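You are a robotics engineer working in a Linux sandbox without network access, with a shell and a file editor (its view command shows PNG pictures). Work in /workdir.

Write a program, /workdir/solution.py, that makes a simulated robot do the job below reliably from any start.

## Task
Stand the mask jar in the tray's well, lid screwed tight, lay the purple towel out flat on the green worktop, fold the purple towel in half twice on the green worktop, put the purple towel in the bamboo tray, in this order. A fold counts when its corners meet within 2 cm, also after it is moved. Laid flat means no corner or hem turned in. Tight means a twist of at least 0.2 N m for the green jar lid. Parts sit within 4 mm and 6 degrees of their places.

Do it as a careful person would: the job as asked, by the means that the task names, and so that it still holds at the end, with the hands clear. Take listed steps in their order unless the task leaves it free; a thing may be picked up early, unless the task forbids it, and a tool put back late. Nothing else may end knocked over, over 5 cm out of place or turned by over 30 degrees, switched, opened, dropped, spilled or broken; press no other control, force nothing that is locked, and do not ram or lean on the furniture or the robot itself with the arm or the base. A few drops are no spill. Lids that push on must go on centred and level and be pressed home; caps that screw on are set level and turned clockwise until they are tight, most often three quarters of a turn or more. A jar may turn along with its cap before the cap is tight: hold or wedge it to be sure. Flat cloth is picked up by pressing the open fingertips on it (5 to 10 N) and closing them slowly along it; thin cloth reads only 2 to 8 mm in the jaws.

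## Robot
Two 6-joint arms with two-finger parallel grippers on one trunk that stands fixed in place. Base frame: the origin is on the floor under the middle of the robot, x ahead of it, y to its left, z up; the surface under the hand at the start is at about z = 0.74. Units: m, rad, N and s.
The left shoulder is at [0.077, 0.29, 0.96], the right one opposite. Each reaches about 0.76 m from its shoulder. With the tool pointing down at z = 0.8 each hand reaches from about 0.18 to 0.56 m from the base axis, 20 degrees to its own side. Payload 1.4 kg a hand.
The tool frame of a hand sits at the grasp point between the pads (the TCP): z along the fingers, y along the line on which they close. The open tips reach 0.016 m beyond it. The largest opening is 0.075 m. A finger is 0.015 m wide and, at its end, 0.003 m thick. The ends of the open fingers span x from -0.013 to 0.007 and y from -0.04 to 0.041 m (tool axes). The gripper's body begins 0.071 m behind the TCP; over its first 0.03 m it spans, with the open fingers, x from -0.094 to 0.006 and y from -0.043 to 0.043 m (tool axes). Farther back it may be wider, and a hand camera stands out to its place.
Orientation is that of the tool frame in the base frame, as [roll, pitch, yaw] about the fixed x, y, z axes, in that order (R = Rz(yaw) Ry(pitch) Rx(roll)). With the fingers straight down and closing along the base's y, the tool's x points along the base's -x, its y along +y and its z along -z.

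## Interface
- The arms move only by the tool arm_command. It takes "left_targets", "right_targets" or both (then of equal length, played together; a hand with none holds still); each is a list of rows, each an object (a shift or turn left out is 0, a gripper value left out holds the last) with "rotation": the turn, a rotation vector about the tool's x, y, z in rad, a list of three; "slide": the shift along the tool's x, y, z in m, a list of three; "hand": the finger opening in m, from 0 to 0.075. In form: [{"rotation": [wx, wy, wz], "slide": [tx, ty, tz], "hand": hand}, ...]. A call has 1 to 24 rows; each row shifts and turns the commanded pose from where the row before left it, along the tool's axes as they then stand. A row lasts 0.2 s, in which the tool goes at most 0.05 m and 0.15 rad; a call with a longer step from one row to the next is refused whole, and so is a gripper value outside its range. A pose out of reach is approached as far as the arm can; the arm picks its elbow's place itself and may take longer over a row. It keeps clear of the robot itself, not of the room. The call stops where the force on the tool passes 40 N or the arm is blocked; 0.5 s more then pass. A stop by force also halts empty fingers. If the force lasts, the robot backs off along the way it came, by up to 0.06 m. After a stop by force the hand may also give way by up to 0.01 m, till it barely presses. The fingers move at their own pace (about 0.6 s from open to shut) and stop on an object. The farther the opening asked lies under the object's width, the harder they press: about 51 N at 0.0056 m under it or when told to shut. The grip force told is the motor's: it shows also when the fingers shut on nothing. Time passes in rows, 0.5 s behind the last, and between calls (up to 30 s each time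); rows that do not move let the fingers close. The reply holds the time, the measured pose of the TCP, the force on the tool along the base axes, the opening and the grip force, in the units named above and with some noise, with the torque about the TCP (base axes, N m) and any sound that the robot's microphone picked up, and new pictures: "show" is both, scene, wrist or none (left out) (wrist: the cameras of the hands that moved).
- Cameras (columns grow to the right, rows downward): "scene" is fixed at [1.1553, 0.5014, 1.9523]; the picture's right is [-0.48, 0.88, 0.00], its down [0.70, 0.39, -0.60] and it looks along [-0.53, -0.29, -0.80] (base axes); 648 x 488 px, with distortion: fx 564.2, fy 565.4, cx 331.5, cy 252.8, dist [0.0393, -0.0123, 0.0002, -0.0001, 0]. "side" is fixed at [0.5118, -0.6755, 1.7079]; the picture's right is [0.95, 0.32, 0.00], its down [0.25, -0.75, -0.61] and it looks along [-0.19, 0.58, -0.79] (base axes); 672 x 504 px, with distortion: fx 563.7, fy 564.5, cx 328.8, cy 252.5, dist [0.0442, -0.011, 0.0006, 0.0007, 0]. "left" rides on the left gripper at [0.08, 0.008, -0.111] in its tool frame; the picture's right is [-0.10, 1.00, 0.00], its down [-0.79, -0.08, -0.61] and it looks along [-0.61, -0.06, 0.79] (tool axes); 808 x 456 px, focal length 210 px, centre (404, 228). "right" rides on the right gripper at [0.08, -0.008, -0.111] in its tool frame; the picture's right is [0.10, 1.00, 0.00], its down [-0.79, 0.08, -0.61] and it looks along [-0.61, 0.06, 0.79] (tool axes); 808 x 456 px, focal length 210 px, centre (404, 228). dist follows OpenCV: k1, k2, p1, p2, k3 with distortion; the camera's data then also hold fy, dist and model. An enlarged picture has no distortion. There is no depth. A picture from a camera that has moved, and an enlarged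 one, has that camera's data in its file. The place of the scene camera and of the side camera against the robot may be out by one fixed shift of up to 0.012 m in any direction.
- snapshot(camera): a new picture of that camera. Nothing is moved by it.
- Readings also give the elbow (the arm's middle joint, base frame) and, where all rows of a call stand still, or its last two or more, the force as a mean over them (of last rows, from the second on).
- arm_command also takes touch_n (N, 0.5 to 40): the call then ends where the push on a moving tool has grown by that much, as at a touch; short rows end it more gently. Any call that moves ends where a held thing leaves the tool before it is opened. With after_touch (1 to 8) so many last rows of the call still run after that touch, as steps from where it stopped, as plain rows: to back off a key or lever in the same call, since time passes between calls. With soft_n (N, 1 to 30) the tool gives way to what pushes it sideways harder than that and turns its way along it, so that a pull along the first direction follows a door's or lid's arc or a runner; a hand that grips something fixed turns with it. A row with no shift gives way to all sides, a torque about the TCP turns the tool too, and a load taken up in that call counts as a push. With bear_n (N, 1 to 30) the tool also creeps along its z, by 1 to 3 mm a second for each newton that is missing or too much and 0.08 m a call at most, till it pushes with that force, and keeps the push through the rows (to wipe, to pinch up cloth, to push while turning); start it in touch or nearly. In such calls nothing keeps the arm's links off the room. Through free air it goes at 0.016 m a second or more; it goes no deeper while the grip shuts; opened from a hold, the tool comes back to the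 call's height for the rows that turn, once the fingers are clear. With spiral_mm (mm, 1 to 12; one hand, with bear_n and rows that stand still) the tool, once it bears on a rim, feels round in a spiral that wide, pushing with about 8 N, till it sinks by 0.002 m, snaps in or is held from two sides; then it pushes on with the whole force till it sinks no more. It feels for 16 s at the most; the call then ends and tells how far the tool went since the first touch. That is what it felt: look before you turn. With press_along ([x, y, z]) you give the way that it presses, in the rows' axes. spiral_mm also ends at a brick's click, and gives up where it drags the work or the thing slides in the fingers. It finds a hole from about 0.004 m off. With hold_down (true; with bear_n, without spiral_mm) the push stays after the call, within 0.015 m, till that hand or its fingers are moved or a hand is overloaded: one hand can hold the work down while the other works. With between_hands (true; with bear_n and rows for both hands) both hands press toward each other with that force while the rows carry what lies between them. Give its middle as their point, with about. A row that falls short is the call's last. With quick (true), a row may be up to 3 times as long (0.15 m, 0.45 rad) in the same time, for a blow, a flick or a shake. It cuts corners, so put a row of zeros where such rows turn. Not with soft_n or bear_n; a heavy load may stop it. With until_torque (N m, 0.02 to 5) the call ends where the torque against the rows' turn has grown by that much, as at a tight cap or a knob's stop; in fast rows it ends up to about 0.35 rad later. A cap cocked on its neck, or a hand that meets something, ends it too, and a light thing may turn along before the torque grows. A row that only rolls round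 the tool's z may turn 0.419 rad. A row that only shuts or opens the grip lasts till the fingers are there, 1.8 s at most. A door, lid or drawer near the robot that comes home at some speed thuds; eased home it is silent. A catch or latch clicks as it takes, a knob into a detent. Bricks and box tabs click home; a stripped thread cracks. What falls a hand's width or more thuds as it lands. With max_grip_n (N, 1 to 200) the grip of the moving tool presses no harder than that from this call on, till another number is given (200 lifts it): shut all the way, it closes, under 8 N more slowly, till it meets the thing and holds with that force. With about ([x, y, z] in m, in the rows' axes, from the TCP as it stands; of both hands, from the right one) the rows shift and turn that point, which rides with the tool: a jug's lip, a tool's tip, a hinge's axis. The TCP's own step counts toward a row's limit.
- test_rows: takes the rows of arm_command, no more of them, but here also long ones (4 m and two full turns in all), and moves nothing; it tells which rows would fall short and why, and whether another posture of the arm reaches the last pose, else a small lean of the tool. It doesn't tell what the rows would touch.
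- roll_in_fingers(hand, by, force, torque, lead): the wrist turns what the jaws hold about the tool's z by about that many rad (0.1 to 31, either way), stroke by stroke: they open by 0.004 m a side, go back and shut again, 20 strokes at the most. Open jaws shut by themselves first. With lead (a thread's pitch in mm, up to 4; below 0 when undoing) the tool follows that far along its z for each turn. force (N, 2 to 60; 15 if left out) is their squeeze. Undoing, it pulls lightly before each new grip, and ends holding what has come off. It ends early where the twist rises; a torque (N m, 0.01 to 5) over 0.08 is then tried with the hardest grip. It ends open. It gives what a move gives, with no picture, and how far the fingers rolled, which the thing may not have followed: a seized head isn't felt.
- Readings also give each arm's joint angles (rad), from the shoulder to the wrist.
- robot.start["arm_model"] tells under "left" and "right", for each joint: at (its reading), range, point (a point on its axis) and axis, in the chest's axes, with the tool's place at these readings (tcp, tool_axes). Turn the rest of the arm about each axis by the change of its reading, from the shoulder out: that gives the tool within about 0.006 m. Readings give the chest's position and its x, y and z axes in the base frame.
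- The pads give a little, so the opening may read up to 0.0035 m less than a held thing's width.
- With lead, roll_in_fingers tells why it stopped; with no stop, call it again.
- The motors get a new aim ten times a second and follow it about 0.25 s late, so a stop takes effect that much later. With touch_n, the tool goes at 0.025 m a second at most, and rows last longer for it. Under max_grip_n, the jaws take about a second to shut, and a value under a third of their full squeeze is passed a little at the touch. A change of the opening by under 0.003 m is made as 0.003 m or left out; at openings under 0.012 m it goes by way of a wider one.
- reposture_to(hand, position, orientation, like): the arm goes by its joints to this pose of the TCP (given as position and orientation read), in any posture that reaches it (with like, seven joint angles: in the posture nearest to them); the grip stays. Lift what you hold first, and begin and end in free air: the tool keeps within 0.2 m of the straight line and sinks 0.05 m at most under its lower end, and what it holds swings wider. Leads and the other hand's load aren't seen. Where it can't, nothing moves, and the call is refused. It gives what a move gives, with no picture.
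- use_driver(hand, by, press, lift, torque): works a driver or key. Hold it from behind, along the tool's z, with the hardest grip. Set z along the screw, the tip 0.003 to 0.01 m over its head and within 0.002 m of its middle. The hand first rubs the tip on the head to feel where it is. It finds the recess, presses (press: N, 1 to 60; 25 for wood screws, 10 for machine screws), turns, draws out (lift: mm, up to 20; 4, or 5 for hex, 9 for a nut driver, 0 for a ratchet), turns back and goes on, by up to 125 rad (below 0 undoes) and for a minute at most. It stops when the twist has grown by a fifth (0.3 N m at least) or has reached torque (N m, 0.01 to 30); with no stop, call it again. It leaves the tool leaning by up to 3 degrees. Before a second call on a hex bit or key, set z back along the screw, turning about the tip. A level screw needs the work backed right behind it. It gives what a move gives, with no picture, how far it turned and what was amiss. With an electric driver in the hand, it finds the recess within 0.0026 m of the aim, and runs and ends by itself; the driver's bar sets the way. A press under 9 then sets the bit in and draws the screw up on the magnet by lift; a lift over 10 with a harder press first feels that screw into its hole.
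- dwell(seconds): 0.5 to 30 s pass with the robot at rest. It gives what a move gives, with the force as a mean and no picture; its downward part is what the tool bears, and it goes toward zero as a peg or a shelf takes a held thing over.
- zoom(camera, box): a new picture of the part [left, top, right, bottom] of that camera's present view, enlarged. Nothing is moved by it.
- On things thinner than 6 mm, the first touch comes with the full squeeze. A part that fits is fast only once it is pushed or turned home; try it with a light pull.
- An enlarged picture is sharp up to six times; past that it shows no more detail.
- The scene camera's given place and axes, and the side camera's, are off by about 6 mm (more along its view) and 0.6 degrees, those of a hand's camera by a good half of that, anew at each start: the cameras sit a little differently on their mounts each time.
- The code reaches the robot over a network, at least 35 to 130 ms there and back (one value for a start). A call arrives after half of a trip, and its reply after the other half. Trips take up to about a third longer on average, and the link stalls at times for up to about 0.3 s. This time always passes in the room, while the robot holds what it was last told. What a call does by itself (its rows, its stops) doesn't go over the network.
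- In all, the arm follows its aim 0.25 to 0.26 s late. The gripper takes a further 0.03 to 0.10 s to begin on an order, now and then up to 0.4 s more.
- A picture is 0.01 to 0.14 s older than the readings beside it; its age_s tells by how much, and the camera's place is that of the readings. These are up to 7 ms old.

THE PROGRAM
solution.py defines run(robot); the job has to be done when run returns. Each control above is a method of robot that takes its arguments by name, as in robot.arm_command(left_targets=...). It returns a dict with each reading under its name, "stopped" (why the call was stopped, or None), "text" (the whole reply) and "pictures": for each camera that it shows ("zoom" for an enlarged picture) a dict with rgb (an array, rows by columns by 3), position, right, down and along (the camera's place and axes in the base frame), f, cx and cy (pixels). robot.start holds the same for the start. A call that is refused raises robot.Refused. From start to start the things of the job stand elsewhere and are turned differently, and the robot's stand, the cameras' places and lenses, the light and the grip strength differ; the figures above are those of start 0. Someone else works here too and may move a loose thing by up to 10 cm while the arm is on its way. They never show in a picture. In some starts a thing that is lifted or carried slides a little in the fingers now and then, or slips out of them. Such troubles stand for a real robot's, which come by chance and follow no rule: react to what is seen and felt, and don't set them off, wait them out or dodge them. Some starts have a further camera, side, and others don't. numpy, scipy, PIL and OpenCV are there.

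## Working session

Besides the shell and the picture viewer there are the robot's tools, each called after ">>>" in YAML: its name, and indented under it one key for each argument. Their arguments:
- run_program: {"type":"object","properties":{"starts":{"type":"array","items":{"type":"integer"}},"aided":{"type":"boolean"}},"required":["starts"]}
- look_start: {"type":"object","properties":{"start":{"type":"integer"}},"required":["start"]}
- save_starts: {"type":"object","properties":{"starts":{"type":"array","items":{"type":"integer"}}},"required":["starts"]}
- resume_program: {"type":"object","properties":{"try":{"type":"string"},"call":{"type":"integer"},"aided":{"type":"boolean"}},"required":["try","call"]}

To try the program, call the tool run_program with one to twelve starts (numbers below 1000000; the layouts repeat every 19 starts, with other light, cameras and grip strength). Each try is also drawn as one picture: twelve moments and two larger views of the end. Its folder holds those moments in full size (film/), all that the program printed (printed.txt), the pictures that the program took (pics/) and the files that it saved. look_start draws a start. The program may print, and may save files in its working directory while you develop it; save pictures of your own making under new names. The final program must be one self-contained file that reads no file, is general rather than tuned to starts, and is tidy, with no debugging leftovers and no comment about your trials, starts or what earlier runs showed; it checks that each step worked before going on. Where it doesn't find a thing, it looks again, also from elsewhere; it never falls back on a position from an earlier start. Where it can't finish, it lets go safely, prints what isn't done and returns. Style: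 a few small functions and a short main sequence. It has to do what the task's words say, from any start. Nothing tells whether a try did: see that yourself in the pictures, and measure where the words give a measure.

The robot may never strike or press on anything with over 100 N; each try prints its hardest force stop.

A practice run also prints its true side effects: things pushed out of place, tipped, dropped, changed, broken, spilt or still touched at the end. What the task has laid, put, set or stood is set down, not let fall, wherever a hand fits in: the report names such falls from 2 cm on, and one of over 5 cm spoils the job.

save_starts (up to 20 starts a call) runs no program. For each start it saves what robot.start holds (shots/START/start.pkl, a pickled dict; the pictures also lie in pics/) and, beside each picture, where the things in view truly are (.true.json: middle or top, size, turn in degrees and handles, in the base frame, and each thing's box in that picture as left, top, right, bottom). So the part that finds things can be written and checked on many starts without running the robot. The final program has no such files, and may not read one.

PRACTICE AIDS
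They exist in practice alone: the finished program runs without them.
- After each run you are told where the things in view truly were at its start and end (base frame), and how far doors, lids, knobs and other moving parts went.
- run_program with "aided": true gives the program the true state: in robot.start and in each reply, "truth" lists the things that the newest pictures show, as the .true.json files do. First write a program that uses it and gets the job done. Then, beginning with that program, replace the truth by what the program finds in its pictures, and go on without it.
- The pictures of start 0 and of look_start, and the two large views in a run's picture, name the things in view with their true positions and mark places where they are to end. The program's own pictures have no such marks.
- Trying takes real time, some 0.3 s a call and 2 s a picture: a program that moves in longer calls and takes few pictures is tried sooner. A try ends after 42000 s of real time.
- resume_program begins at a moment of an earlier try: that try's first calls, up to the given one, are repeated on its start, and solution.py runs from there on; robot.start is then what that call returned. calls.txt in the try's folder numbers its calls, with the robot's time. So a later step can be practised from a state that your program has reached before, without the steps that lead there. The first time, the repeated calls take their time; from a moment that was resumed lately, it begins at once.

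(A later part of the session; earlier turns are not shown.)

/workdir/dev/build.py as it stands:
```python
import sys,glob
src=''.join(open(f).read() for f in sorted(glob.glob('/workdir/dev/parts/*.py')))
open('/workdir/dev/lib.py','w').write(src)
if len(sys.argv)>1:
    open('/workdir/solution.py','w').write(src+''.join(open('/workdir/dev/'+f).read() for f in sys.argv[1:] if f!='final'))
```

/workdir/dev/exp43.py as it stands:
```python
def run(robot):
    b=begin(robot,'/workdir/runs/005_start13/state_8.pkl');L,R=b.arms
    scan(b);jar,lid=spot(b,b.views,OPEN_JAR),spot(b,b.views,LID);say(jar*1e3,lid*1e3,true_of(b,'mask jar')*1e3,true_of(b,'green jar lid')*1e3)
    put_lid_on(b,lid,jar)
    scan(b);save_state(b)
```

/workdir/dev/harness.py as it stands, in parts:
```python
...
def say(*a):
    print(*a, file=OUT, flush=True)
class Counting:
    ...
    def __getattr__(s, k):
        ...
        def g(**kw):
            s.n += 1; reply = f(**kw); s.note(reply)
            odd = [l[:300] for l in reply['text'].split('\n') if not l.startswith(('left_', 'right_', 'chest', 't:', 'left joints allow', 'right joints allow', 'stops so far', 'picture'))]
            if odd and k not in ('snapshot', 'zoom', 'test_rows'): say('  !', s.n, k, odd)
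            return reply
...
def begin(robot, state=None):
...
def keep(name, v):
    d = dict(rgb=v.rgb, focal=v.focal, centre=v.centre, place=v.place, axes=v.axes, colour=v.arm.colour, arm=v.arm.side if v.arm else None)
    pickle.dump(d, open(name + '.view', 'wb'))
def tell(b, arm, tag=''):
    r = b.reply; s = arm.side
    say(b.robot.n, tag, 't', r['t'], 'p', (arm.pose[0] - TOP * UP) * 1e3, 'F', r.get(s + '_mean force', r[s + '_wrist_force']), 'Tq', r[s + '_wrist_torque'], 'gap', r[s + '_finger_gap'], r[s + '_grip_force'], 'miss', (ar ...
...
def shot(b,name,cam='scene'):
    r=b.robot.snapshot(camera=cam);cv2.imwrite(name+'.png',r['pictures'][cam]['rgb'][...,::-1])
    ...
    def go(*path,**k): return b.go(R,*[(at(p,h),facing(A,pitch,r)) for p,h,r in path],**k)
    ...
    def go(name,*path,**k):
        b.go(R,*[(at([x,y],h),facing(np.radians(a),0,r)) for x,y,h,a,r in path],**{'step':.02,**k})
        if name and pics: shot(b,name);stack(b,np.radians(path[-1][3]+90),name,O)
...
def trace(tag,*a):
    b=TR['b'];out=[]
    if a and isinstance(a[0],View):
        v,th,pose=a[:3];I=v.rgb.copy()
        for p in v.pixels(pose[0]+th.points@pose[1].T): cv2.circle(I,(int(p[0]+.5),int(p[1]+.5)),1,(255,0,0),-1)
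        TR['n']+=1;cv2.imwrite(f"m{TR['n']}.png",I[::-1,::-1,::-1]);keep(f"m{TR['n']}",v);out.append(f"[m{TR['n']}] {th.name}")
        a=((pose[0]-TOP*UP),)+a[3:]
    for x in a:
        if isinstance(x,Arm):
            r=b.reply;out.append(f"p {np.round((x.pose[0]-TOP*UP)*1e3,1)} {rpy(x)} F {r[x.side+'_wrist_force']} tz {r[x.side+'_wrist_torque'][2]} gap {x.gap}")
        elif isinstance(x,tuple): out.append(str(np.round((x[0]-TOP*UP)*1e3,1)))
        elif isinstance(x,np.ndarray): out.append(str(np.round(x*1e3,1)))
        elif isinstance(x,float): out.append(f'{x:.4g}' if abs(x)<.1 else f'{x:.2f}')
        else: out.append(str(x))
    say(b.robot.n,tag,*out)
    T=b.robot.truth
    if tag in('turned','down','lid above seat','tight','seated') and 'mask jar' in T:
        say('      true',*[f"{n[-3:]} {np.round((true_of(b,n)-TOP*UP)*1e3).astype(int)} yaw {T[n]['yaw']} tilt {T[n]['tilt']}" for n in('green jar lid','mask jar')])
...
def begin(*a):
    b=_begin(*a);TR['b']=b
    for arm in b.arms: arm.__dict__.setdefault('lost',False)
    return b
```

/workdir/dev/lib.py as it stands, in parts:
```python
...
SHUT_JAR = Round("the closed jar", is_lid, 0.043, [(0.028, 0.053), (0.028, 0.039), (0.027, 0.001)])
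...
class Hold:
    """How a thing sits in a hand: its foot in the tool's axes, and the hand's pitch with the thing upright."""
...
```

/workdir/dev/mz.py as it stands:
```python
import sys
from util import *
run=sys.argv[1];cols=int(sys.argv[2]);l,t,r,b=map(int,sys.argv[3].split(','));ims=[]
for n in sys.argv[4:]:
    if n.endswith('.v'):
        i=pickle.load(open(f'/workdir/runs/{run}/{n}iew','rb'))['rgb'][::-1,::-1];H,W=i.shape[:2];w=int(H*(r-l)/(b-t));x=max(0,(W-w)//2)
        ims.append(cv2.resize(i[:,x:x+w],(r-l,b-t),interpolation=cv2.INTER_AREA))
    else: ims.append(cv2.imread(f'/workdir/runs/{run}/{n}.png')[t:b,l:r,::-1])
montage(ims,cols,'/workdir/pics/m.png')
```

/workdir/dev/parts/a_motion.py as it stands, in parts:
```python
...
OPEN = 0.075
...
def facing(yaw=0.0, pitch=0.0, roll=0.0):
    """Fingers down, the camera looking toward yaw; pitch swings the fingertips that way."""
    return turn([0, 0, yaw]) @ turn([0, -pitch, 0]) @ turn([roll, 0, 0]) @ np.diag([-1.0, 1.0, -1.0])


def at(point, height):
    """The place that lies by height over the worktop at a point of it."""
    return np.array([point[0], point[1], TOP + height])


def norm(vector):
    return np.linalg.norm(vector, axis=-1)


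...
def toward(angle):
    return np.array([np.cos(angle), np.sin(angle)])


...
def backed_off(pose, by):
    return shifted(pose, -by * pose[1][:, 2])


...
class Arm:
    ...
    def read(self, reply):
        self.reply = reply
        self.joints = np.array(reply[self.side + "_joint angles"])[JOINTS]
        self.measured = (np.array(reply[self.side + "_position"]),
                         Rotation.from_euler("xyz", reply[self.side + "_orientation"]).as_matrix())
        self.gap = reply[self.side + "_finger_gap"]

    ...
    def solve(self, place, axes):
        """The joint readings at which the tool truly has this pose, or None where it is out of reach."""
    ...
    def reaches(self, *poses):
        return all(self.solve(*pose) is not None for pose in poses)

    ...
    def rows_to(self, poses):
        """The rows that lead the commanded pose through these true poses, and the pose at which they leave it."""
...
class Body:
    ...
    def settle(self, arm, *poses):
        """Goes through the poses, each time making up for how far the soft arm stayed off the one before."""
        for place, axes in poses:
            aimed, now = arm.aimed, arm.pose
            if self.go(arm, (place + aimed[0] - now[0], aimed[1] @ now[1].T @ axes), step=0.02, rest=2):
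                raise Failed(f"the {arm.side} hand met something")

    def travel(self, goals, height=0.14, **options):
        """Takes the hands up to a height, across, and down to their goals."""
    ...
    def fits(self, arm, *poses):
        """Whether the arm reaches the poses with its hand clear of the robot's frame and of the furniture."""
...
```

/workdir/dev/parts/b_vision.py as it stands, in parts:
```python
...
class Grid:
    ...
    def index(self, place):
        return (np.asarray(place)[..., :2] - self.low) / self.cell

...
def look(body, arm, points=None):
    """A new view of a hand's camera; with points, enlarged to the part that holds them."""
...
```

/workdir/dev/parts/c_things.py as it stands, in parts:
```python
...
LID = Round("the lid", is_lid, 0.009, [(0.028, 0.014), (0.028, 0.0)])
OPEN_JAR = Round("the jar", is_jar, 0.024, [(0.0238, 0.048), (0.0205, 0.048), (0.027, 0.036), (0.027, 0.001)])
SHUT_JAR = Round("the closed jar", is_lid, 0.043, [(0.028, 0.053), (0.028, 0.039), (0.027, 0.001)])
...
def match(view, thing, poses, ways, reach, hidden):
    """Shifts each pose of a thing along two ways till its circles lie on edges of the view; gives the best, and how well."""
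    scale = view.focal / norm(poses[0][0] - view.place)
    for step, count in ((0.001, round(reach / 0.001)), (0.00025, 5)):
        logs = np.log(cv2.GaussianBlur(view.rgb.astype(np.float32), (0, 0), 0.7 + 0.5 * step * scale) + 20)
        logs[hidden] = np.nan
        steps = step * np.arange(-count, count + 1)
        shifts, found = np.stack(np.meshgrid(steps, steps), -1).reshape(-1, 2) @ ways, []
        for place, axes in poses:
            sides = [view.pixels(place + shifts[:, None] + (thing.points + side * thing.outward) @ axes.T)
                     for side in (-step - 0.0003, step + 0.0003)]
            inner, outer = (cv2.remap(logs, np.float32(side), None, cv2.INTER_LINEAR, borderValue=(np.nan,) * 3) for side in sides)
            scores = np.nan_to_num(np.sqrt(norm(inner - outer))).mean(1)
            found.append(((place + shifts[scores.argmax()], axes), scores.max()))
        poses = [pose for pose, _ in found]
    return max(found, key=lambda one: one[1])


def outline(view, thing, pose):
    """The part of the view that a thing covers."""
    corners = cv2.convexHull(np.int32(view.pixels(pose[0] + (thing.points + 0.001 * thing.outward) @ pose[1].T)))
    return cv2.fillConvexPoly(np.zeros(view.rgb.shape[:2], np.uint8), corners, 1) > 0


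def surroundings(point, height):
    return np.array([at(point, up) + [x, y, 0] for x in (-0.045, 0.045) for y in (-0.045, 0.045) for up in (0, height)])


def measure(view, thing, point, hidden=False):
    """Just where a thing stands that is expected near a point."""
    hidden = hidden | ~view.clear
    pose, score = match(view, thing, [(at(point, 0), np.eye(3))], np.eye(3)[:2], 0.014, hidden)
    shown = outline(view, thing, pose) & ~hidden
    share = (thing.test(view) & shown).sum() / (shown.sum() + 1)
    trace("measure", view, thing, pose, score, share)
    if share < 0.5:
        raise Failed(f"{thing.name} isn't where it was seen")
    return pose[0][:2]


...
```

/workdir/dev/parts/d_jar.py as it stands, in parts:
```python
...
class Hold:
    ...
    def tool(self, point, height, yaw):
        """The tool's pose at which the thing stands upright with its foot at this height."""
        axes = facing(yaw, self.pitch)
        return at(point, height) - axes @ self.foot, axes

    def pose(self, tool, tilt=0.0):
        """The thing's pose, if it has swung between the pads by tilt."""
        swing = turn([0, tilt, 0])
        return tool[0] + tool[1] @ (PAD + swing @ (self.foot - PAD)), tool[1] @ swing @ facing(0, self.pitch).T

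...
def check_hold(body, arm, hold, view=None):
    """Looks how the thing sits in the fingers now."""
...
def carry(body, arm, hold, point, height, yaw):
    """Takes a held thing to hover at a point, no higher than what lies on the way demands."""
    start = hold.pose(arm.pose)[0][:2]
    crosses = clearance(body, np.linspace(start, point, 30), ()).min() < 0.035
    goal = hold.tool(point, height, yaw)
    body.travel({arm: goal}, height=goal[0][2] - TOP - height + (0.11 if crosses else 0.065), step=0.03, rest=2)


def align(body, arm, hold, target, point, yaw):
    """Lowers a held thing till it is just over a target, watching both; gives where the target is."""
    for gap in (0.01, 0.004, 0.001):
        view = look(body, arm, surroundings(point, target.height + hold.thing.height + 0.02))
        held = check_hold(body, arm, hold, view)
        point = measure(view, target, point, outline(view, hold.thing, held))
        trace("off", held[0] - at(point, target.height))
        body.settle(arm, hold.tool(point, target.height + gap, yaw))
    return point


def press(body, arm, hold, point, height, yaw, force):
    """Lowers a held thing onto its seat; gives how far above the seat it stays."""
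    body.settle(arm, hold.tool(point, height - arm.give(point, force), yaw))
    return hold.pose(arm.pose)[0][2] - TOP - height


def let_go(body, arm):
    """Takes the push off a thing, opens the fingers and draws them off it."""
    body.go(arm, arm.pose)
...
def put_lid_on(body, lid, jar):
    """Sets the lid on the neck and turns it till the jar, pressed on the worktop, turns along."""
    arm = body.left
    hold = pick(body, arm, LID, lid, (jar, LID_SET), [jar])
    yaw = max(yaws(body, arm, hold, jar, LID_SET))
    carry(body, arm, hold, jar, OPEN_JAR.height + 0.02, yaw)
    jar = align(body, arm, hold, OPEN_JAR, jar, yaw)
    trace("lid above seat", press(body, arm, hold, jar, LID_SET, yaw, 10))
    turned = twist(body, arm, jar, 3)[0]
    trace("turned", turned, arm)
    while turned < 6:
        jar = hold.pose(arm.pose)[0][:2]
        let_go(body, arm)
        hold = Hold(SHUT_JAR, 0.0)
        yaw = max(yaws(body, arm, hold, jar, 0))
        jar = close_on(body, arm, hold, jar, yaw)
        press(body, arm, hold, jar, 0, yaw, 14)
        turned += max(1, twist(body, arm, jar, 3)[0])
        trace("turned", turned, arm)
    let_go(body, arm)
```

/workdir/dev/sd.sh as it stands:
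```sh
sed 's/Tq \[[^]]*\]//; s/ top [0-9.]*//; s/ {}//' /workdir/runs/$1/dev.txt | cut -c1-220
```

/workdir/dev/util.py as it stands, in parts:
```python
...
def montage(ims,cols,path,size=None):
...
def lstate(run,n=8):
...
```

>>> resume_program:
  try: "runs/005_start13"
  call: 8
  aided: true

```text
start 13: the program crashed; ended at 40 s after 16 calls; force stops 0; side effects: fa lid is still touched; picture: runs/043_start13/film.png
truly, at the start (base frame, m): mask jar middle [0.328, 0.376, 0.764], turned -78.0 degrees; green jar lid middle [0.495, 0.354, 0.747], turned 57.0 degrees; purple towel middle [0.368, 0.01, 0.766], its own corners [[0.296, -0.061, 0.743], [0.461, -0.083, 0.743], [0.45, 0.109, 0.743], [0.284, -0.035, 0.769]], 26% lying open; green worktop top [0.435, -0.012, 0.74], turned -90.0 degrees; tray top [0.301, -0.348, 0.745], turned -90.0 degrees; compact lid middle [0.305, 0.57, 0.814], turned to -0.0 degrees (shut 0.0, open 115.0); blush compact middle [0.305, 0.57, 0.805], turned -90.0 degrees; tester wipe middle [0.404, 0.517, 0.804], its own corners [[0.373, 0.55, 0.803], [0.375, 0.49, 0.803], [0.435, 0.484, 0.803], [0.433, 0.544, 0.803]], 100% lying open; stray mascara middle [0.395, 0.63, 0.86], turned 0.0 degrees; tester brush middle [0.338, 0.687, 0.808], turned 86.0 degrees; bamboo tray middle [0.337, -0.348, 0.753], turned -90.0 degrees; tester brush middle [0.338, 0.727, 0.808], turned 86.0 degrees; glass cloth middle [0.538, 0.588, 0.803], its own corners [[0.459, 0.66, 0.804], [0.467, 0.512, 0.803], [0.614, 0.517, 0.803], [0.606, 0.665, 0.803]], 100% lying open
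truly, at the end (base frame, m): mask jar middle [0.328, 0.376, 0.764], turned -78.0 degrees; green jar lid middle [0.328, 0.365, 0.814], turned 167.0 degrees; purple towel middle [0.368, 0.01, 0.766], its own corners [[0.296, -0.061, 0.743], [0.461, -0.083, 0.743], [0.45, 0.109, 0.743], [0.284, -0.035, 0.769]], 26% lying open; green worktop top [0.435, -0.012, 0.74], turned -90.0 degrees; tray top [0.301, -0.348, 0.745], turned -90.0 degrees; tester wipe middle [0.404, 0.517, 0.804], its own corners [[0.373, 0.55, 0.803], [0.375, 0.49, 0.803], [0.435, 0.484, 0.803], [0.433, 0.544, 0.803]], 100% lying open; compact lid middle [0.305, 0.57, 0.814], turned to -0.0 degrees (shut 0.0, open 115.0); blush compact middle [0.305, 0.57, 0.805], turned -90.0 degrees; bamboo tray middle [0.337, -0.348, 0.753], turned -90.0 degrees; stray mascara middle [0.395, 0.63, 0.86], turned 0.0 degrees; glass cloth middle [0.538, 0.588, 0.803], its own corners [[0.459, 0.66, 0.804], [0.467, 0.512, 0.803], [0.614, 0.517, 0.803], [0.606, 0.665, 0.803]], 100% lying open; tester brush middle [0.338, 0.687, 0.808], turned 86.0 degrees; tester brush middle [0.338, 0.727, 0.808], turned 86.0 degrees; pink scent flask middle [0.275, -0.633, 0.774], turned -85.0 degrees; atomiser pump middle [0.425, -0.653, 0.782], turned -90.0 degrees
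truly, parts that move: compact lid turns from 0 (shut) to 115 (open) degrees: -0 at the start, -0 to -0 on the way, -0 at the end
Traceback (most recent call last):
  File "solution.py", line 1106, in run
    put_lid_on(b,lid,jar)
    ~~~~~~~~~~^^^^^^^^^^^
  File "solution.py", line 885, in put_lid_on
    jar = align(body, arm, hold, OPEN_JAR, jar, yaw)
  File "solution.py", line 825, in align
    point = measure(view, target, point, outline(view, hold.thing, held))
  File "solution.py", line 689, in measure
    raise Failed(f"{thing.name} isn't where it was seen")
<run_path>.Failed: the jar isn't where it was seen
```

```bash
cd /workdir/dev; r=$(ls ../runs | tail -1); sh sd.sh $r; tail -5 ../runs/$r/printed.txt
```

```text
[323. 367.] [491. 352.] [324.  375.1 764. ] [491.  352.9 747. ]
11 pick the lid 0 0.12
14 measure [m1] the lid [494.7 353.2   0. ] 0.55846876 0.93
17 at p [494.7 353.7  19.8] [0.01, -0.0, 0.12] F [0.6, -0.3, 1.3] tz 0.02 gap 0.075 [492.8 353.   19. ]
21 hold [m2] the lid [492.2 352.5  20.8] 0.5890785 0.006591 [ 0.1 -0.  19.8]
21 held 0.03159 [ 0.8  0.  18. ]
24 hold [m3] the lid [322.9 366.3  66. ] 0.57125187 0.03159 [ 0.8  0.  18. ]
24 held 0.03159 [ 0.8 -0.  18.7]
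24 measure [m4] the jar [331.5 356.3   0. ] 0.16255334 0.18
  File "solution.py", line 825, in align
    point = measure(view, target, point, outline(view, hold.thing, held))
  File "solution.py", line 689, in measure
    raise Failed(f"{thing.name} isn't where it was seen")
<run_path>.Failed: the jar isn't where it was seen
```

```bash
cd /workdir/dev; cat > mm.py <<'E'
import sys
from util import *
run=sys.argv[1];cols=int(sys.argv[2]);w=int(sys.argv[3])
montage([cv2.imread(f'/workdir/runs/{n if "/" in n else run+"/"+n}.png')[...,::-1] for n in sys.argv[4:]],cols,'/workdir/pics/m.png',size=(w,w*456//808))
E
python3 mm.py 043_start13 2 600 m1 m2 m3 m4
```

```text
(no output)
```

View /workdir/pics/m.png

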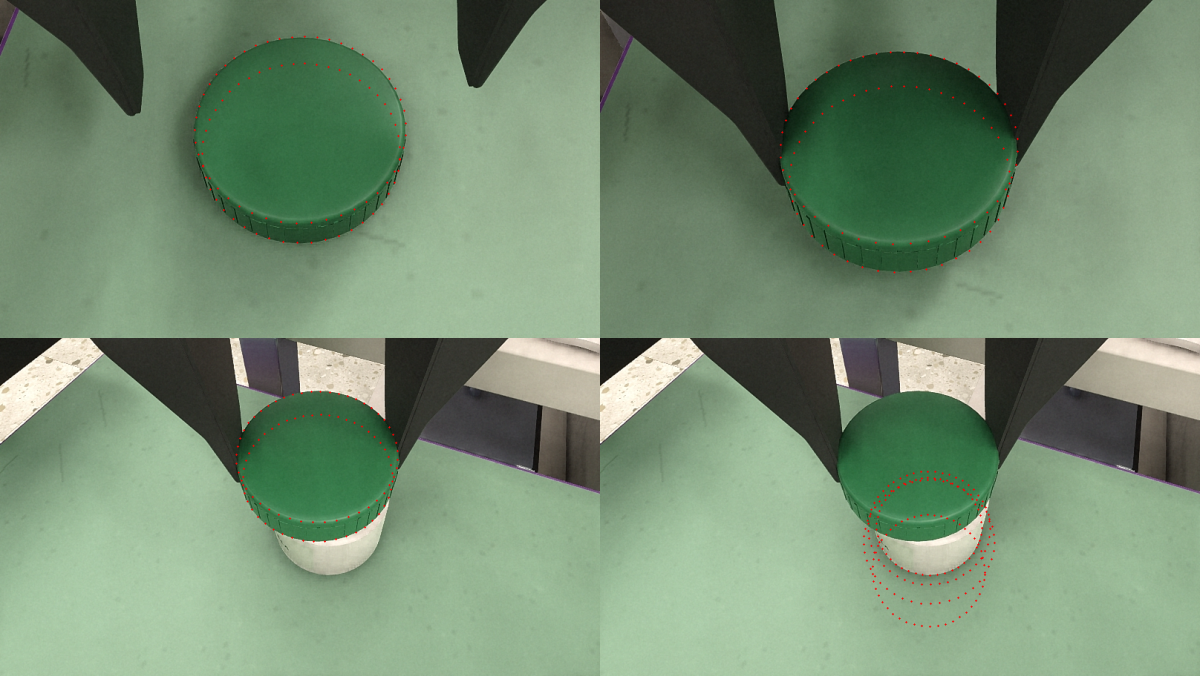

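```bash
cd /workdir/dev; python3 - <<'E'
p='parts/c_things.py';s=open(p).read()
s=s.replace("np.nan_to_num(np.sqrt(norm(inner - outer))).mean(1)","np.nan_to_num(np.sqrt(norm(inner - outer)) - 0.22).mean(1)")
s=s.replace("(0.027, 0.001)","(0.0265, 0.001)")
s=s.replace("def measure(view, thing, point, hidden=False):","def measure(view, thing, point, hidden=False, reach=0.014):").replace("np.eye(3)[:2], 0.014, hidden)","np.eye(3)[:2], reach, hidden)")
open(p,'w').write(s)
p='parts/d_jar.py';s=open(p).read()
a=s.index('def align(');b=s.index('def press(')
s=s[:a]+'''def align(body, arm, hold, target, point, yaw):
    """Brings a held thing just over a target, after a look past it at the target; gives where that is."""
    height = target.height + 0.02
    past = next(point + by * toward(yaw) for by in (0.05, 0.035, 0.02, 0)
                if by == 0 or body.fits(arm, hold.tool(point + by * toward(yaw), height, yaw)))
    carry(body, arm, hold, past, height, yaw)
    view = look(body, arm, np.r_[surroundings(point, target.height), surroundings(past, height + hold.thing.height)])
    point = measure(view, target, point, outline(view, hold.thing, check_hold(body, arm, hold, view)))
    body.go(arm, hold.tool(point, height, yaw), step=0.02)
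    body.settle(arm, *(hold.tool(point, target.height + gap, yaw) for gap in (0.01, 0.004)))
    view = look(body, arm, surroundings(point, target.height + hold.thing.height))
    held = check_hold(body, arm, hold, view)
    trace("second", measure(view, target, point, outline(view, hold.thing, held), 0.004) - point, held[0] - at(point, target.height))
    body.settle(arm, hold.tool(point, target.height + 0.001, yaw))
    trace("aligned", hold.pose(arm.pose)[0] - at(point, target.height))
    return point


'''+s[b:]
s=s.replace("    carry(body, arm, hold, jar, OPEN_JAR.height + 0.02, yaw)\n","")
open(p,'w').write(s)
p='harness.py';s=open(p).read()
s=s.replace("'tight','seated')","'tight','seated','aligned')")
s=s.replace("            s.n += 1; reply = f(**kw)","            if k=='arm_command' and 'show' not in kw and getattr(s,'watch',0): kw['show']='wrist'\n            s.n += 1; reply = f(**kw)")
open(p,'w').write(s)
E
sed -i 's/    put_lid_on/    b.robot.watch=1;put_lid_on/' exp43.py; python3 build.py harness.py exp43.py
```

```text
(no output)
```

>>> resume_program:
  try: "runs/005_start13"
  call: 8
  aided: true

```text
start 13: the program ran to its end; ended at 109 s after 59 calls; force stops 0; side effects: none; picture: runs/044_start13/film.png
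truly, at the start (base frame, m): mask jar middle [0.328, 0.376, 0.764], turned -78.0 degrees; green jar lid middle [0.495, 0.354, 0.747], turned 57.0 degrees; purple towel middle [0.368, 0.01, 0.766], its own corners [[0.296, -0.061, 0.743], [0.461, -0.083, 0.743], [0.45, 0.109, 0.743], [0.284, -0.035, 0.769]], 26% lying open; green worktop top [0.435, -0.012, 0.74], turned -90.0 degrees; tray top [0.301, -0.348, 0.745], turned -90.0 degrees; compact lid middle [0.305, 0.57, 0.814], turned to -0.0 degrees (shut 0.0, open 115.0); blush compact middle [0.305, 0.57, 0.805], turned -90.0 degrees; tester wipe middle [0.404, 0.517, 0.804], its own corners [[0.373, 0.55, 0.803], [0.375, 0.49, 0.803], [0.435, 0.484, 0.803], [0.433, 0.544, 0.803]], 100% lying open; stray mascara middle [0.395, 0.63, 0.86], turned 0.0 degrees; tester brush middle [0.338, 0.687, 0.808], turned 86.0 degrees; bamboo tray middle [0.337, -0.348, 0.753], turned -90.0 degrees; tester brush middle [0.338, 0.727, 0.808], turned 86.0 degrees; glass cloth middle [0.538, 0.588, 0.803], its own corners [[0.459, 0.66, 0.804], [0.467, 0.512, 0.803], [0.614, 0.517, 0.803], [0.606, 0.665, 0.803]], 100% lying open
truly, at the end (base frame, m): mask jar middle [0.317, 0.383, 0.764], turned 99.0 degrees; green jar lid middle [0.317, 0.383, 0.786], turned 35.0 degrees; purple towel middle [0.368, 0.01, 0.766], its own corners [[0.296, -0.061, 0.743], [0.461, -0.083, 0.743], [0.45, 0.109, 0.743], [0.284, -0.035, 0.769]], 26% lying open; green worktop top [0.435, -0.012, 0.74], turned -90.0 degrees; tray top [0.301, -0.348, 0.745], turned -90.0 degrees; bamboo tray middle [0.337, -0.348, 0.753], turned -90.0 degrees; tester wipe middle [0.404, 0.517, 0.804], its own corners [[0.373, 0.55, 0.803], [0.375, 0.49,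 0.803], [0.435, 0.484, 0.803], [0.433, 0.544, 0.803]], 100% lying open; compact lid middle [0.305, 0.57, 0.814], turned to -0.0 degrees (shut 0.0, open 115.0); blush compact middle [0.305, 0.57, 0.805], turned -90.0 degrees; stray mascara middle [0.395, 0.63, 0.86], turned 0.0 degrees; pink scent flask middle [0.275, -0.633, 0.774], turned -85.0 degrees; glass cloth middle [0.538, 0.588, 0.803], its own corners [[0.459, 0.66, 0.804], [0.467, 0.512, 0.803], [0.614, 0.517, 0.803], [0.606, 0.665, 0.803]], 100% lying open; atomiser pump middle [0.425, -0.653, 0.782], turned -90.0 degrees; tester brush middle [0.338, 0.687, 0.808], turned 86.0 degrees
truly, parts that move: compact lid turns from 0 (shut) to 115 (open) degrees: -0 at the start, -0 to -0 on the way, -0 at the end
```

```bash
cd /workdir/dev; r=$(ls ../runs | tail -1); sh sd.sh $r; tail -3 ../runs/$r/printed.txt
```

```text
[323. 367.] [491. 352.] [324.  375.1 764. ] [491.  352.9 747. ]
11 pick the lid 0 0.12
14 measure [m1] the lid [494.5 353.5   0. ] 0.34972444 0.93
17 at p [491.7 353.   19.2] [-0.0, -0.0, 0.12] F [0.0, -0.5, 1.2] tz 0.0 gap 0.075 [492.5 353.3  19. ]
21 hold [m2] the lid [494.3 353.   18.8] 0.3864715 -0.004417 [-2.9  0.  19.2]
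21 held -0.004417 [-3.1 -0.  19.4]
24 hold [m3] the lid [300.5 410.8  66.1] 0.23399372 -0.004417 [-3.1 -0.  19.4]
24 held -0.004417 [-3.1  0.  20.2]
24 measure [m4] the jar [323.5 377.    0. ] 0.34658575 0.82
29 hold [m5] the lid [324.1 376.4  52.6] 0.39850688 -0.004417 [-3.1  0.  20.2]
29 held -0.004417 [-2.6 -0.  19.4]
29 measure [m6] the jar [323.5 375.8   0. ] 0.07155132 0.64
29 second [ 0.  -1.2] [ 0.6 -0.6  4.6]
30 aligned [ 0.6 -0.2  1.1]
      true lid [325 374  58] yaw 168.0 tilt 1 jar [324 375  24] yaw -78.0 tilt 0
31 lid above seat -0.002447
      true lid [326 375  49] yaw 168.0 tilt 0 jar [326 375  24] yaw -78.0 tilt 0
33 turned 2.88 p [325.5 377.2  58.1] [0.0, -0.01, -0.83] F [1.4, -2.0, 7.0] tz 0.08 gap 0.0539
      true lid [325 376  48] yaw 3.0 tilt 2 jar [326 375  25] yaw -99.0 tilt 2
40 measure [m7] the closed jar [324.9 377.8   0. ] 0.2759701 0.81
43 at p [324.6 375.4  51.8] [-0.01, 0.0, 2.08] F [-0.9, 0.6, 0.9] tz 0.01 gap 0.075 [325.8 376.   53. ]
47 turned 5.76 p [324.6 377.3  49.5] [0.0, -0.02, -0.79] F [0.4, -2.5, 13.0] tz 0.0 gap 0.0542
      true lid [323 376  46] yaw -162.0 tilt 0 jar [323 376  24] yaw -126.0 tilt 0
54 measure [m8] the closed jar [323.2 378.2   0. ] 0.2889399 0.80
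57 at p [322.2 376.9  52.4] [-0.0, -0.0, 2.08] F [-0.3, 0.7, 1.0] tz 0.04 gap 0.075 [324.1 376.4  53. ]
61 turned 8.64 p [316.  382.1  51. ] [-0.02, 0.01, -0.78] F [0.3, -2.0, 13.1] tz 0.12 gap 0.0539
      true lid [315 383  46] yaw 35.0 tilt 0 jar [315 383  24] yaw 99.0 tilt 0
STATE saved at call 67
```

```bash
cd /workdir/dev; cat > exp44.py <<'E'
def run(robot):
    b=begin(robot,'/workdir/runs/005_start13/state_8.pkl');L,R=b.arms
    M=np.array([.33,.07]);H=.15;hold=Hold(SHUT_JAR,0.)
    for ya in (1.57,1.2):
      for pit in (1.57,1.75):
        side=(at(M,H+.014),facing(ya,pit))
        say(ya,pit,'reach',R.solve(*side),R.solve(*backed_off(side,.08)))
    ya=1.3;side=(at(M,H+.014),facing(ya,1.57))
    b.travel({L:hold.tool(M,H,ya),R:(at([.3,-.2],.2),facing(1.,.8))},hand=.054)
    b.go(R,backed_off(side,.08),hand=OPEN);say(b.go(R,side,rest=2,show='both'));tell(b,R);shot(b,'s1');keep('r1',look(b,R));keep('l1',look(b,L))
    for d in (1,-1):
        rows,_=L.rows_to([hold.tool(M,H,ya+d*k*.14) for k in range(1,24) if L.reaches(hold.tool(M,H,ya+d*k*.14))])
        r=b.robot.test_rows(left_targets=rows);say(d,len(rows),r['text'],[k for k in r])
E
python3 build.py harness.py exp44.py
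```

```text
(no output)
```

>>> resume_program:
  try: "runs/005_start13"
  call: 8
  aided: true

```text
start 13: the program crashed; ended at 20 s after 1 calls; force stops 0; side effects: none; picture: runs/045_start13/film.png
truly, at the start (base frame, m): mask jar middle [0.328, 0.376, 0.764], turned -78.0 degrees; green jar lid middle [0.495, 0.354, 0.747], turned 57.0 degrees; purple towel middle [0.368, 0.01, 0.766], its own corners [[0.296, -0.061, 0.743], [0.461, -0.083, 0.743], [0.45, 0.109, 0.743], [0.284, -0.035, 0.769]], 26% lying open; green worktop top [0.435, -0.012, 0.74], turned -90.0 degrees; tray top [0.301, -0.348, 0.745], turned -90.0 degrees; compact lid middle [0.305, 0.57, 0.814], turned to -0.0 degrees (shut 0.0, open 115.0); blush compact middle [0.305, 0.57, 0.805], turned -90.0 degrees; tester wipe middle [0.404, 0.517, 0.804], its own corners [[0.373, 0.55, 0.803], [0.375, 0.49, 0.803], [0.435, 0.484, 0.803], [0.433, 0.544, 0.803]], 100% lying open; stray mascara middle [0.395, 0.63, 0.86], turned 0.0 degrees; tester brush middle [0.338, 0.687, 0.808], turned 86.0 degrees; bamboo tray middle [0.337, -0.348, 0.753], turned -90.0 degrees; tester brush middle [0.338, 0.727, 0.808], turned 86.0 degrees; glass cloth middle [0.538, 0.588, 0.803], its own corners [[0.459, 0.66, 0.804], [0.467, 0.512, 0.803], [0.614, 0.517, 0.803], [0.606, 0.665, 0.803]], 100% lying open
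truly, at the end (base frame, m): mask jar middle [0.328, 0.376, 0.764], turned -78.0 degrees; green jar lid middle [0.495, 0.354, 0.747], turned 57.0 degrees; purple towel middle [0.368, 0.01, 0.766], its own corners [[0.296, -0.061, 0.743], [0.461, -0.083, 0.743], [0.45, 0.109, 0.743], [0.284, -0.035, 0.769]], 26% lying open; green worktop top [0.435, -0.012, 0.74], turned -90.0 degrees; tray top [0.301, -0.348, 0.745], turned -90.0 degrees; bamboo tray middle [0.337, -0.348, 0.753], turned -90.0 degrees
truly, parts that move: compact lid turns from 0 (shut) to 115 (open) degrees: -0 at the start, -0 to -0 on the way, -0 at the end
Traceback (most recent call last):
  File "solution.py", line 1119, in run
    b.go(R,backed_off(side,.08),hand=OPEN);say(b.go(R,side,rest=2,show='both'));tell(b,R);shot(b,'s1');keep('r1',look(b,R));keep('l1',look(b,L))
    ~~~~^^^^^^^^^^^^^^^^^^^^^^^^^^^^^^^^^^
  File "solution.py", line 240, in go
    return self.move({arm: poses}, **options)
           ~~~~~~~~~^^^^^^^^^^^^^^^^^^^^^^^^^
  File "solution.py", line 226, in move
    plans = {arm: arm.rows_to(poses) for arm, poses in fill_in(paths, step).items()}
                  ~~~~~~~~~~~^^^^^^^
  File "solution.py", line 162, in rows_to
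    goal = self.chain(self.solve(place, self.lean(place, axes)))[:2]
                                        ~~~~~~~~~^^^^^^^^^^^^^
  File "solution.py", line 156, in lean
    raise Failed(f"the {self.side} hand can't reach {np.round(place, 2)}")
<run_path>.Failed: the right hand can't reach [ 0.3 -0.   0.9]
```

```bash
cd /workdir/dev; r=$(ls ../runs | tail -1); cut -c1-700 ../runs/$r/dev.txt; tail -3 ../runs/$r/printed.txt; python3 mz.py $r 3 100,60,560,420 s1 r1.v l1.v
```

```text
1.57 1.57 reach [ 0.7  0.6  2.4 -1.5  0.6 -0. ] None
1.57 1.75 reach None None
1.2 1.57 reach None None
1.2 1.75 reach None None
  File "solution.py", line 156, in lean
    raise Failed(f"the {self.side} hand can't reach {np.round(place, 2)}")
<run_path>.Failed: the right hand can't reach [ 0.3 -0.   0.9][ WARN:0@0.012] global loadsave.cpp:275 findDecoder imread_('/workdir/runs/045_start13/s1.png'): can't open/read file: check file path/integrity
Traceback (most recent call last):
  File "/workdir/dev/mz.py", line 8, in <module>
    else: ims.append(cv2.imread(f'/workdir/runs/{run}/{n}.png')[t:b,l:r,::-1])
                     ~~~~~~~~~~~~~~~~~~~~~~~~~~~~~~~~~~~~~~~~~~^^^^^^^^^^^^^^
TypeError: 'NoneType' object is not subscriptable
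```

View /workdir/pics/m.png

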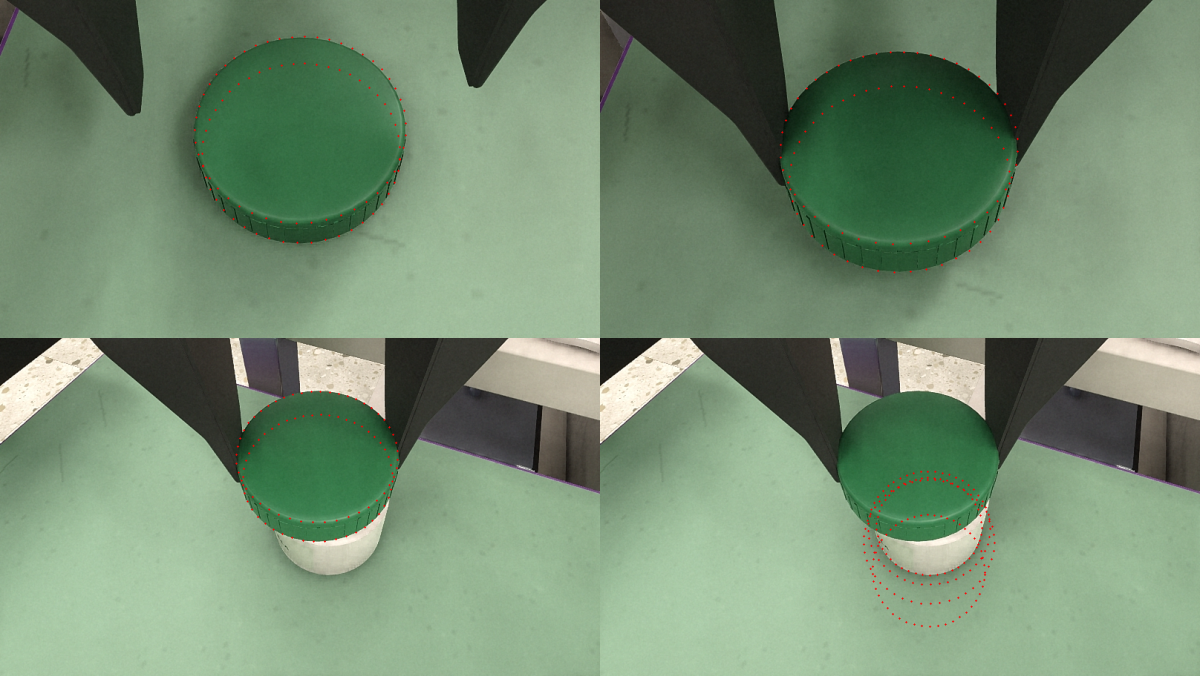

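```bash
cd /workdir/dev; cat > r4.py <<'E'
from util import *
from lib import *
b=lstate('042_start19');L,R=b.arms
for a in b.arms: a.errors=np.zeros(17)
print(R.limits.round(2).tolist())
np.set_printoptions(precision=2,suppress=True)
def margin(a,*poses):
    m=9
    for p in poses:
        j=a.solve(*p)
        if j is None: return -1
        m=min(m,(j-a.limits[:,0]).min(),(a.limits[:,1]-j).min(),j[2]-.4)
    return m
hold=Hold(SHUT_JAR,0.);out=[]
for H in(.13,.16,.19):
  for x in(.33,.37,.41,.45):
    for y in(.08,.14,.2,.26):
      for ya in(.9,1.2,1.5):
       for pit in(1.4,1.57):
        M=np.array([x,y]);side=(at(M,H+.014),facing(ya,pit))
        mr=margin(R,side,backed_off(side,.07))
        if mr<.1: continue
        ml=margin(L,*[hold.tool(M,H,ya+d) for d in(0,-.8,-1.6)])
        out.append((round(min(mr,ml),2),round(mr,2),round(ml,2),H,x,y,ya,pit))
for H in(.13,.16,.19):
  for pit in(1.4,1.57): print(sorted([o for o in out if o[3]==H and o[7]==pit],reverse=True)[:4])
E
python3 r4.py
```

```text
[[-2.58, 3.02], [-1.54, 2.06], [0.03, 3.05], [-1.54, 1.54], [0.03, 3.11], [-2.06, 2.06]]
[(np.float64(0.43), np.float64(0.66), np.float64(0.43), 0.13, 0.33, 0.26, 1.5, 1.4), (np.float64(0.43), np.float64(0.59), np.float64(0.43), 0.13, 0.33, 0.26, 0.9, 1.4), (np.float64(0.43), np.float64(0.56), np.float64(0.43), 0.13, 0.33, 0.26, 1.2, 1.4), (np.float64(0.42), np.float64(0.46), np.float64(0.42), 0.13, 0.33, 0.2, 0.9, 1.4)]
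[(np.float64(0.34), np.float64(0.34), np.float64(0.39), 0.13, 0.37, 0.26, 1.5, 1.57), (np.float64(0.32), np.float64(0.42), np.float64(0.32), 0.13, 0.41, 0.26, 1.5, 1.57), (np.float64(0.32), np.float64(0.32), np.float64(0.33), 0.13, 0.41, 0.26, 1.2, 1.57), (np.float64(0.31), np.float64(0.31), np.float64(0.33), 0.13, 0.41, 0.26, 0.9, 1.57)]
[(np.float64(0.31), np.float64(0.76), np.float64(0.31), 0.16, 0.33, 0.26, 1.5, 1.4), (np.float64(0.31), np.float64(0.7), np.float64(0.31), 0.16, 0.33, 0.26, 0.9, 1.4), (np.float64(0.31), np.float64(0.67), np.float64(0.31), 0.16, 0.33, 0.26, 1.2, 1.4), (np.float64(0.3), np.float64(0.69), np.float64(0.3), 0.16, 0.33, 0.2, 1.5, 1.4)]
[(np.float64(0.31), np.float64(0.35), np.float64(0.31), 0.16, 0.33, 0.26, 1.5, 1.57), (np.float64(0.31), np.float64(0.31), np.float64(0.31), 0.16, 0.33, 0.26, 0.9, 1.57), (np.float64(0.29), np.float64(0.29), np.float64(0.31), 0.16, 0.33, 0.26, 1.2, 1.57), (np.float64(0.28), np.float64(0.35), np.float64(0.28), 0.16, 0.37, 0.26, 0.9, 1.57)]
[(np.float64(0.19), np.float64(0.86), np.float64(0.19), 0.19, 0.33, 0.26, 1.5, 1.4), (np.float64(0.19), np.float64(0.81), np.float64(0.19), 0.19, 0.33, 0.26, 0.9, 1.4), (np.float64(0.19), np.float64(0.78), np.float64(0.19), 0.19, 0.33, 0.26, 1.2, 1.4), (np.float64(0.18), np.float64(0.8), np.float64(0.18), 0.19, 0.33, 0.2, 1.5, 1.4)]
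[(np.float64(0.19), np.float64(0.45), np.float64(0.19), 0.19, 0.33, 0.26, 1.5, 1.57), (np.float64(0.19), np.float64(0.41), np.float64(0.19), 0.19, 0.33, 0.26, 0.9, 1.57), (np.float64(0.19), np.float64(0.39), np.float64(0.19), 0.19, 0.33, 0.26, 1.2, 1.57), (np.float64(0.18), np.float64(0.35), np.float64(0.18), 0.19, 0.33, 0.2, 1.5, 1.57)]
```

```bash
cd /workdir/dev; cat > exp44.py <<'E'
def run(robot):
    b=begin(robot,'/workdir/runs/005_start13/state_8.pkl');L,R=b.arms
    M=np.array([.35,.24]);H=.15;hold=Hold(SHUT_JAR,0.)
    ya=1.15;side=(at(M,H+.014),facing(ya,1.57))
    b.travel({L:hold.tool(M,H,ya),R:(at([.3,-.05],.2),facing(ya,.8))},hand=.054)
    b.go(R,backed_off(side,.07),hand=OPEN);say(b.go(R,side,rest=2,show='both'));tell(b,R);shot(b,'s1');keep('r1',look(b,R));keep('l1',look(b,L))
    for d in (1,-1):
        rows,_=L.rows_to([hold.tool(M,H,ya+d*k*.14) for k in range(1,24) if L.reaches(hold.tool(M,H,ya+d*k*.14))])
        r=b.robot.test_rows(left_targets=rows);say(d,len(rows),r['text'],[k for k in r])
E
python3 build.py harness.py exp44.py
```

```text
(no output)
```

>>> resume_program:
  try: "runs/005_start13"
  call: 8
  aided: true

```text
start 13: the program ran to its end; ended at 24 s after 8 calls; force stops 0; side effects: none; picture: runs/046_start13/film.png
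truly, at the start (base frame, m): mask jar middle [0.328, 0.376, 0.764], turned -78.0 degrees; green jar lid middle [0.495, 0.354, 0.747], turned 57.0 degrees; purple towel middle [0.368, 0.01, 0.766], its own corners [[0.296, -0.061, 0.743], [0.461, -0.083, 0.743], [0.45, 0.109, 0.743], [0.284, -0.035, 0.769]], 26% lying open; green worktop top [0.435, -0.012, 0.74], turned -90.0 degrees; tray top [0.301, -0.348, 0.745], turned -90.0 degrees; compact lid middle [0.305, 0.57, 0.814], turned to -0.0 degrees (shut 0.0, open 115.0); blush compact middle [0.305, 0.57, 0.805], turned -90.0 degrees; tester wipe middle [0.404, 0.517, 0.804], its own corners [[0.373, 0.55, 0.803], [0.375, 0.49, 0.803], [0.435, 0.484, 0.803], [0.433, 0.544, 0.803]], 100% lying open; stray mascara middle [0.395, 0.63, 0.86], turned 0.0 degrees; tester brush middle [0.338, 0.687, 0.808], turned 86.0 degrees; bamboo tray middle [0.337, -0.348, 0.753], turned -90.0 degrees; tester brush middle [0.338, 0.727, 0.808], turned 86.0 degrees; glass cloth middle [0.538, 0.588, 0.803], its own corners [[0.459, 0.66, 0.804], [0.467, 0.512, 0.803], [0.614, 0.517, 0.803], [0.606, 0.665, 0.803]], 100% lying open
truly, at the end (base frame, m): mask jar middle [0.328, 0.376, 0.764], turned -78.0 degrees; green jar lid middle [0.495, 0.354, 0.747], turned 57.0 degrees; purple towel middle [0.368, 0.01, 0.766], its own corners [[0.296, -0.061, 0.743], [0.461, -0.083, 0.743], [0.45, 0.109, 0.743], [0.284, -0.035, 0.769]], 26% lying open; green worktop top [0.435, -0.012, 0.74], turned -90.0 degrees; tray top [0.301, -0.348, 0.745], turned -90.0 degrees; tester wipe middle [0.404, 0.517, 0.804], its own corners [[0.373, 0.55, 0.803], [0.375, 0.49, 0.803], [0.435, 0.484, 0.803], [0.433, 0.544, 0.803]], 100% lying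 open; compact lid middle [0.305, 0.57, 0.814], turned to -0.0 degrees (shut 0.0, open 115.0); blush compact middle [0.305, 0.57, 0.805], turned -90.0 degrees; stray mascara middle [0.395, 0.63, 0.86], turned 0.0 degrees; glass cloth middle [0.538, 0.588, 0.803], its own corners [[0.459, 0.66, 0.804], [0.467, 0.512, 0.803], [0.614, 0.517, 0.803], [0.606, 0.665, 0.803]], 100% lying open
truly, parts that move: compact lid turns from 0 (shut) to 115 (open) degrees: -0 at the start, -0 to -0 on the way, -0 at the end
```

```bash
cd /workdir/dev; r=$(ls ../runs | tail -1); cut -c1-700 ../runs/$r/dev.txt; tail -3 ../runs/$r/printed.txt; python3 mz.py $r 3 100,60,560,420 s1 r1.v l1.v
```

```text
None
11  t 23.8 p [349.9 236.5 170.3] F [-1.44, -3.09, 1.48] Tq [0.01, -0.05, 0.05] gap 0.075 0.1 miss [-0.1 -3.7  6.3]
1 8 left hand would fall short: row 6, 7, 8 (row 6: joint 6 at its end (1 is at the shoulder); short by 0.003 m and 2.094 rad; another posture of the arm reaches the last pose) ['stopped', 'text', 'left hand would fall short', 'truth', 'pictures']
-1 23 every row is in reach ['stopped', 'text', 'every row is in reach', 'truth', 'pictures']
```

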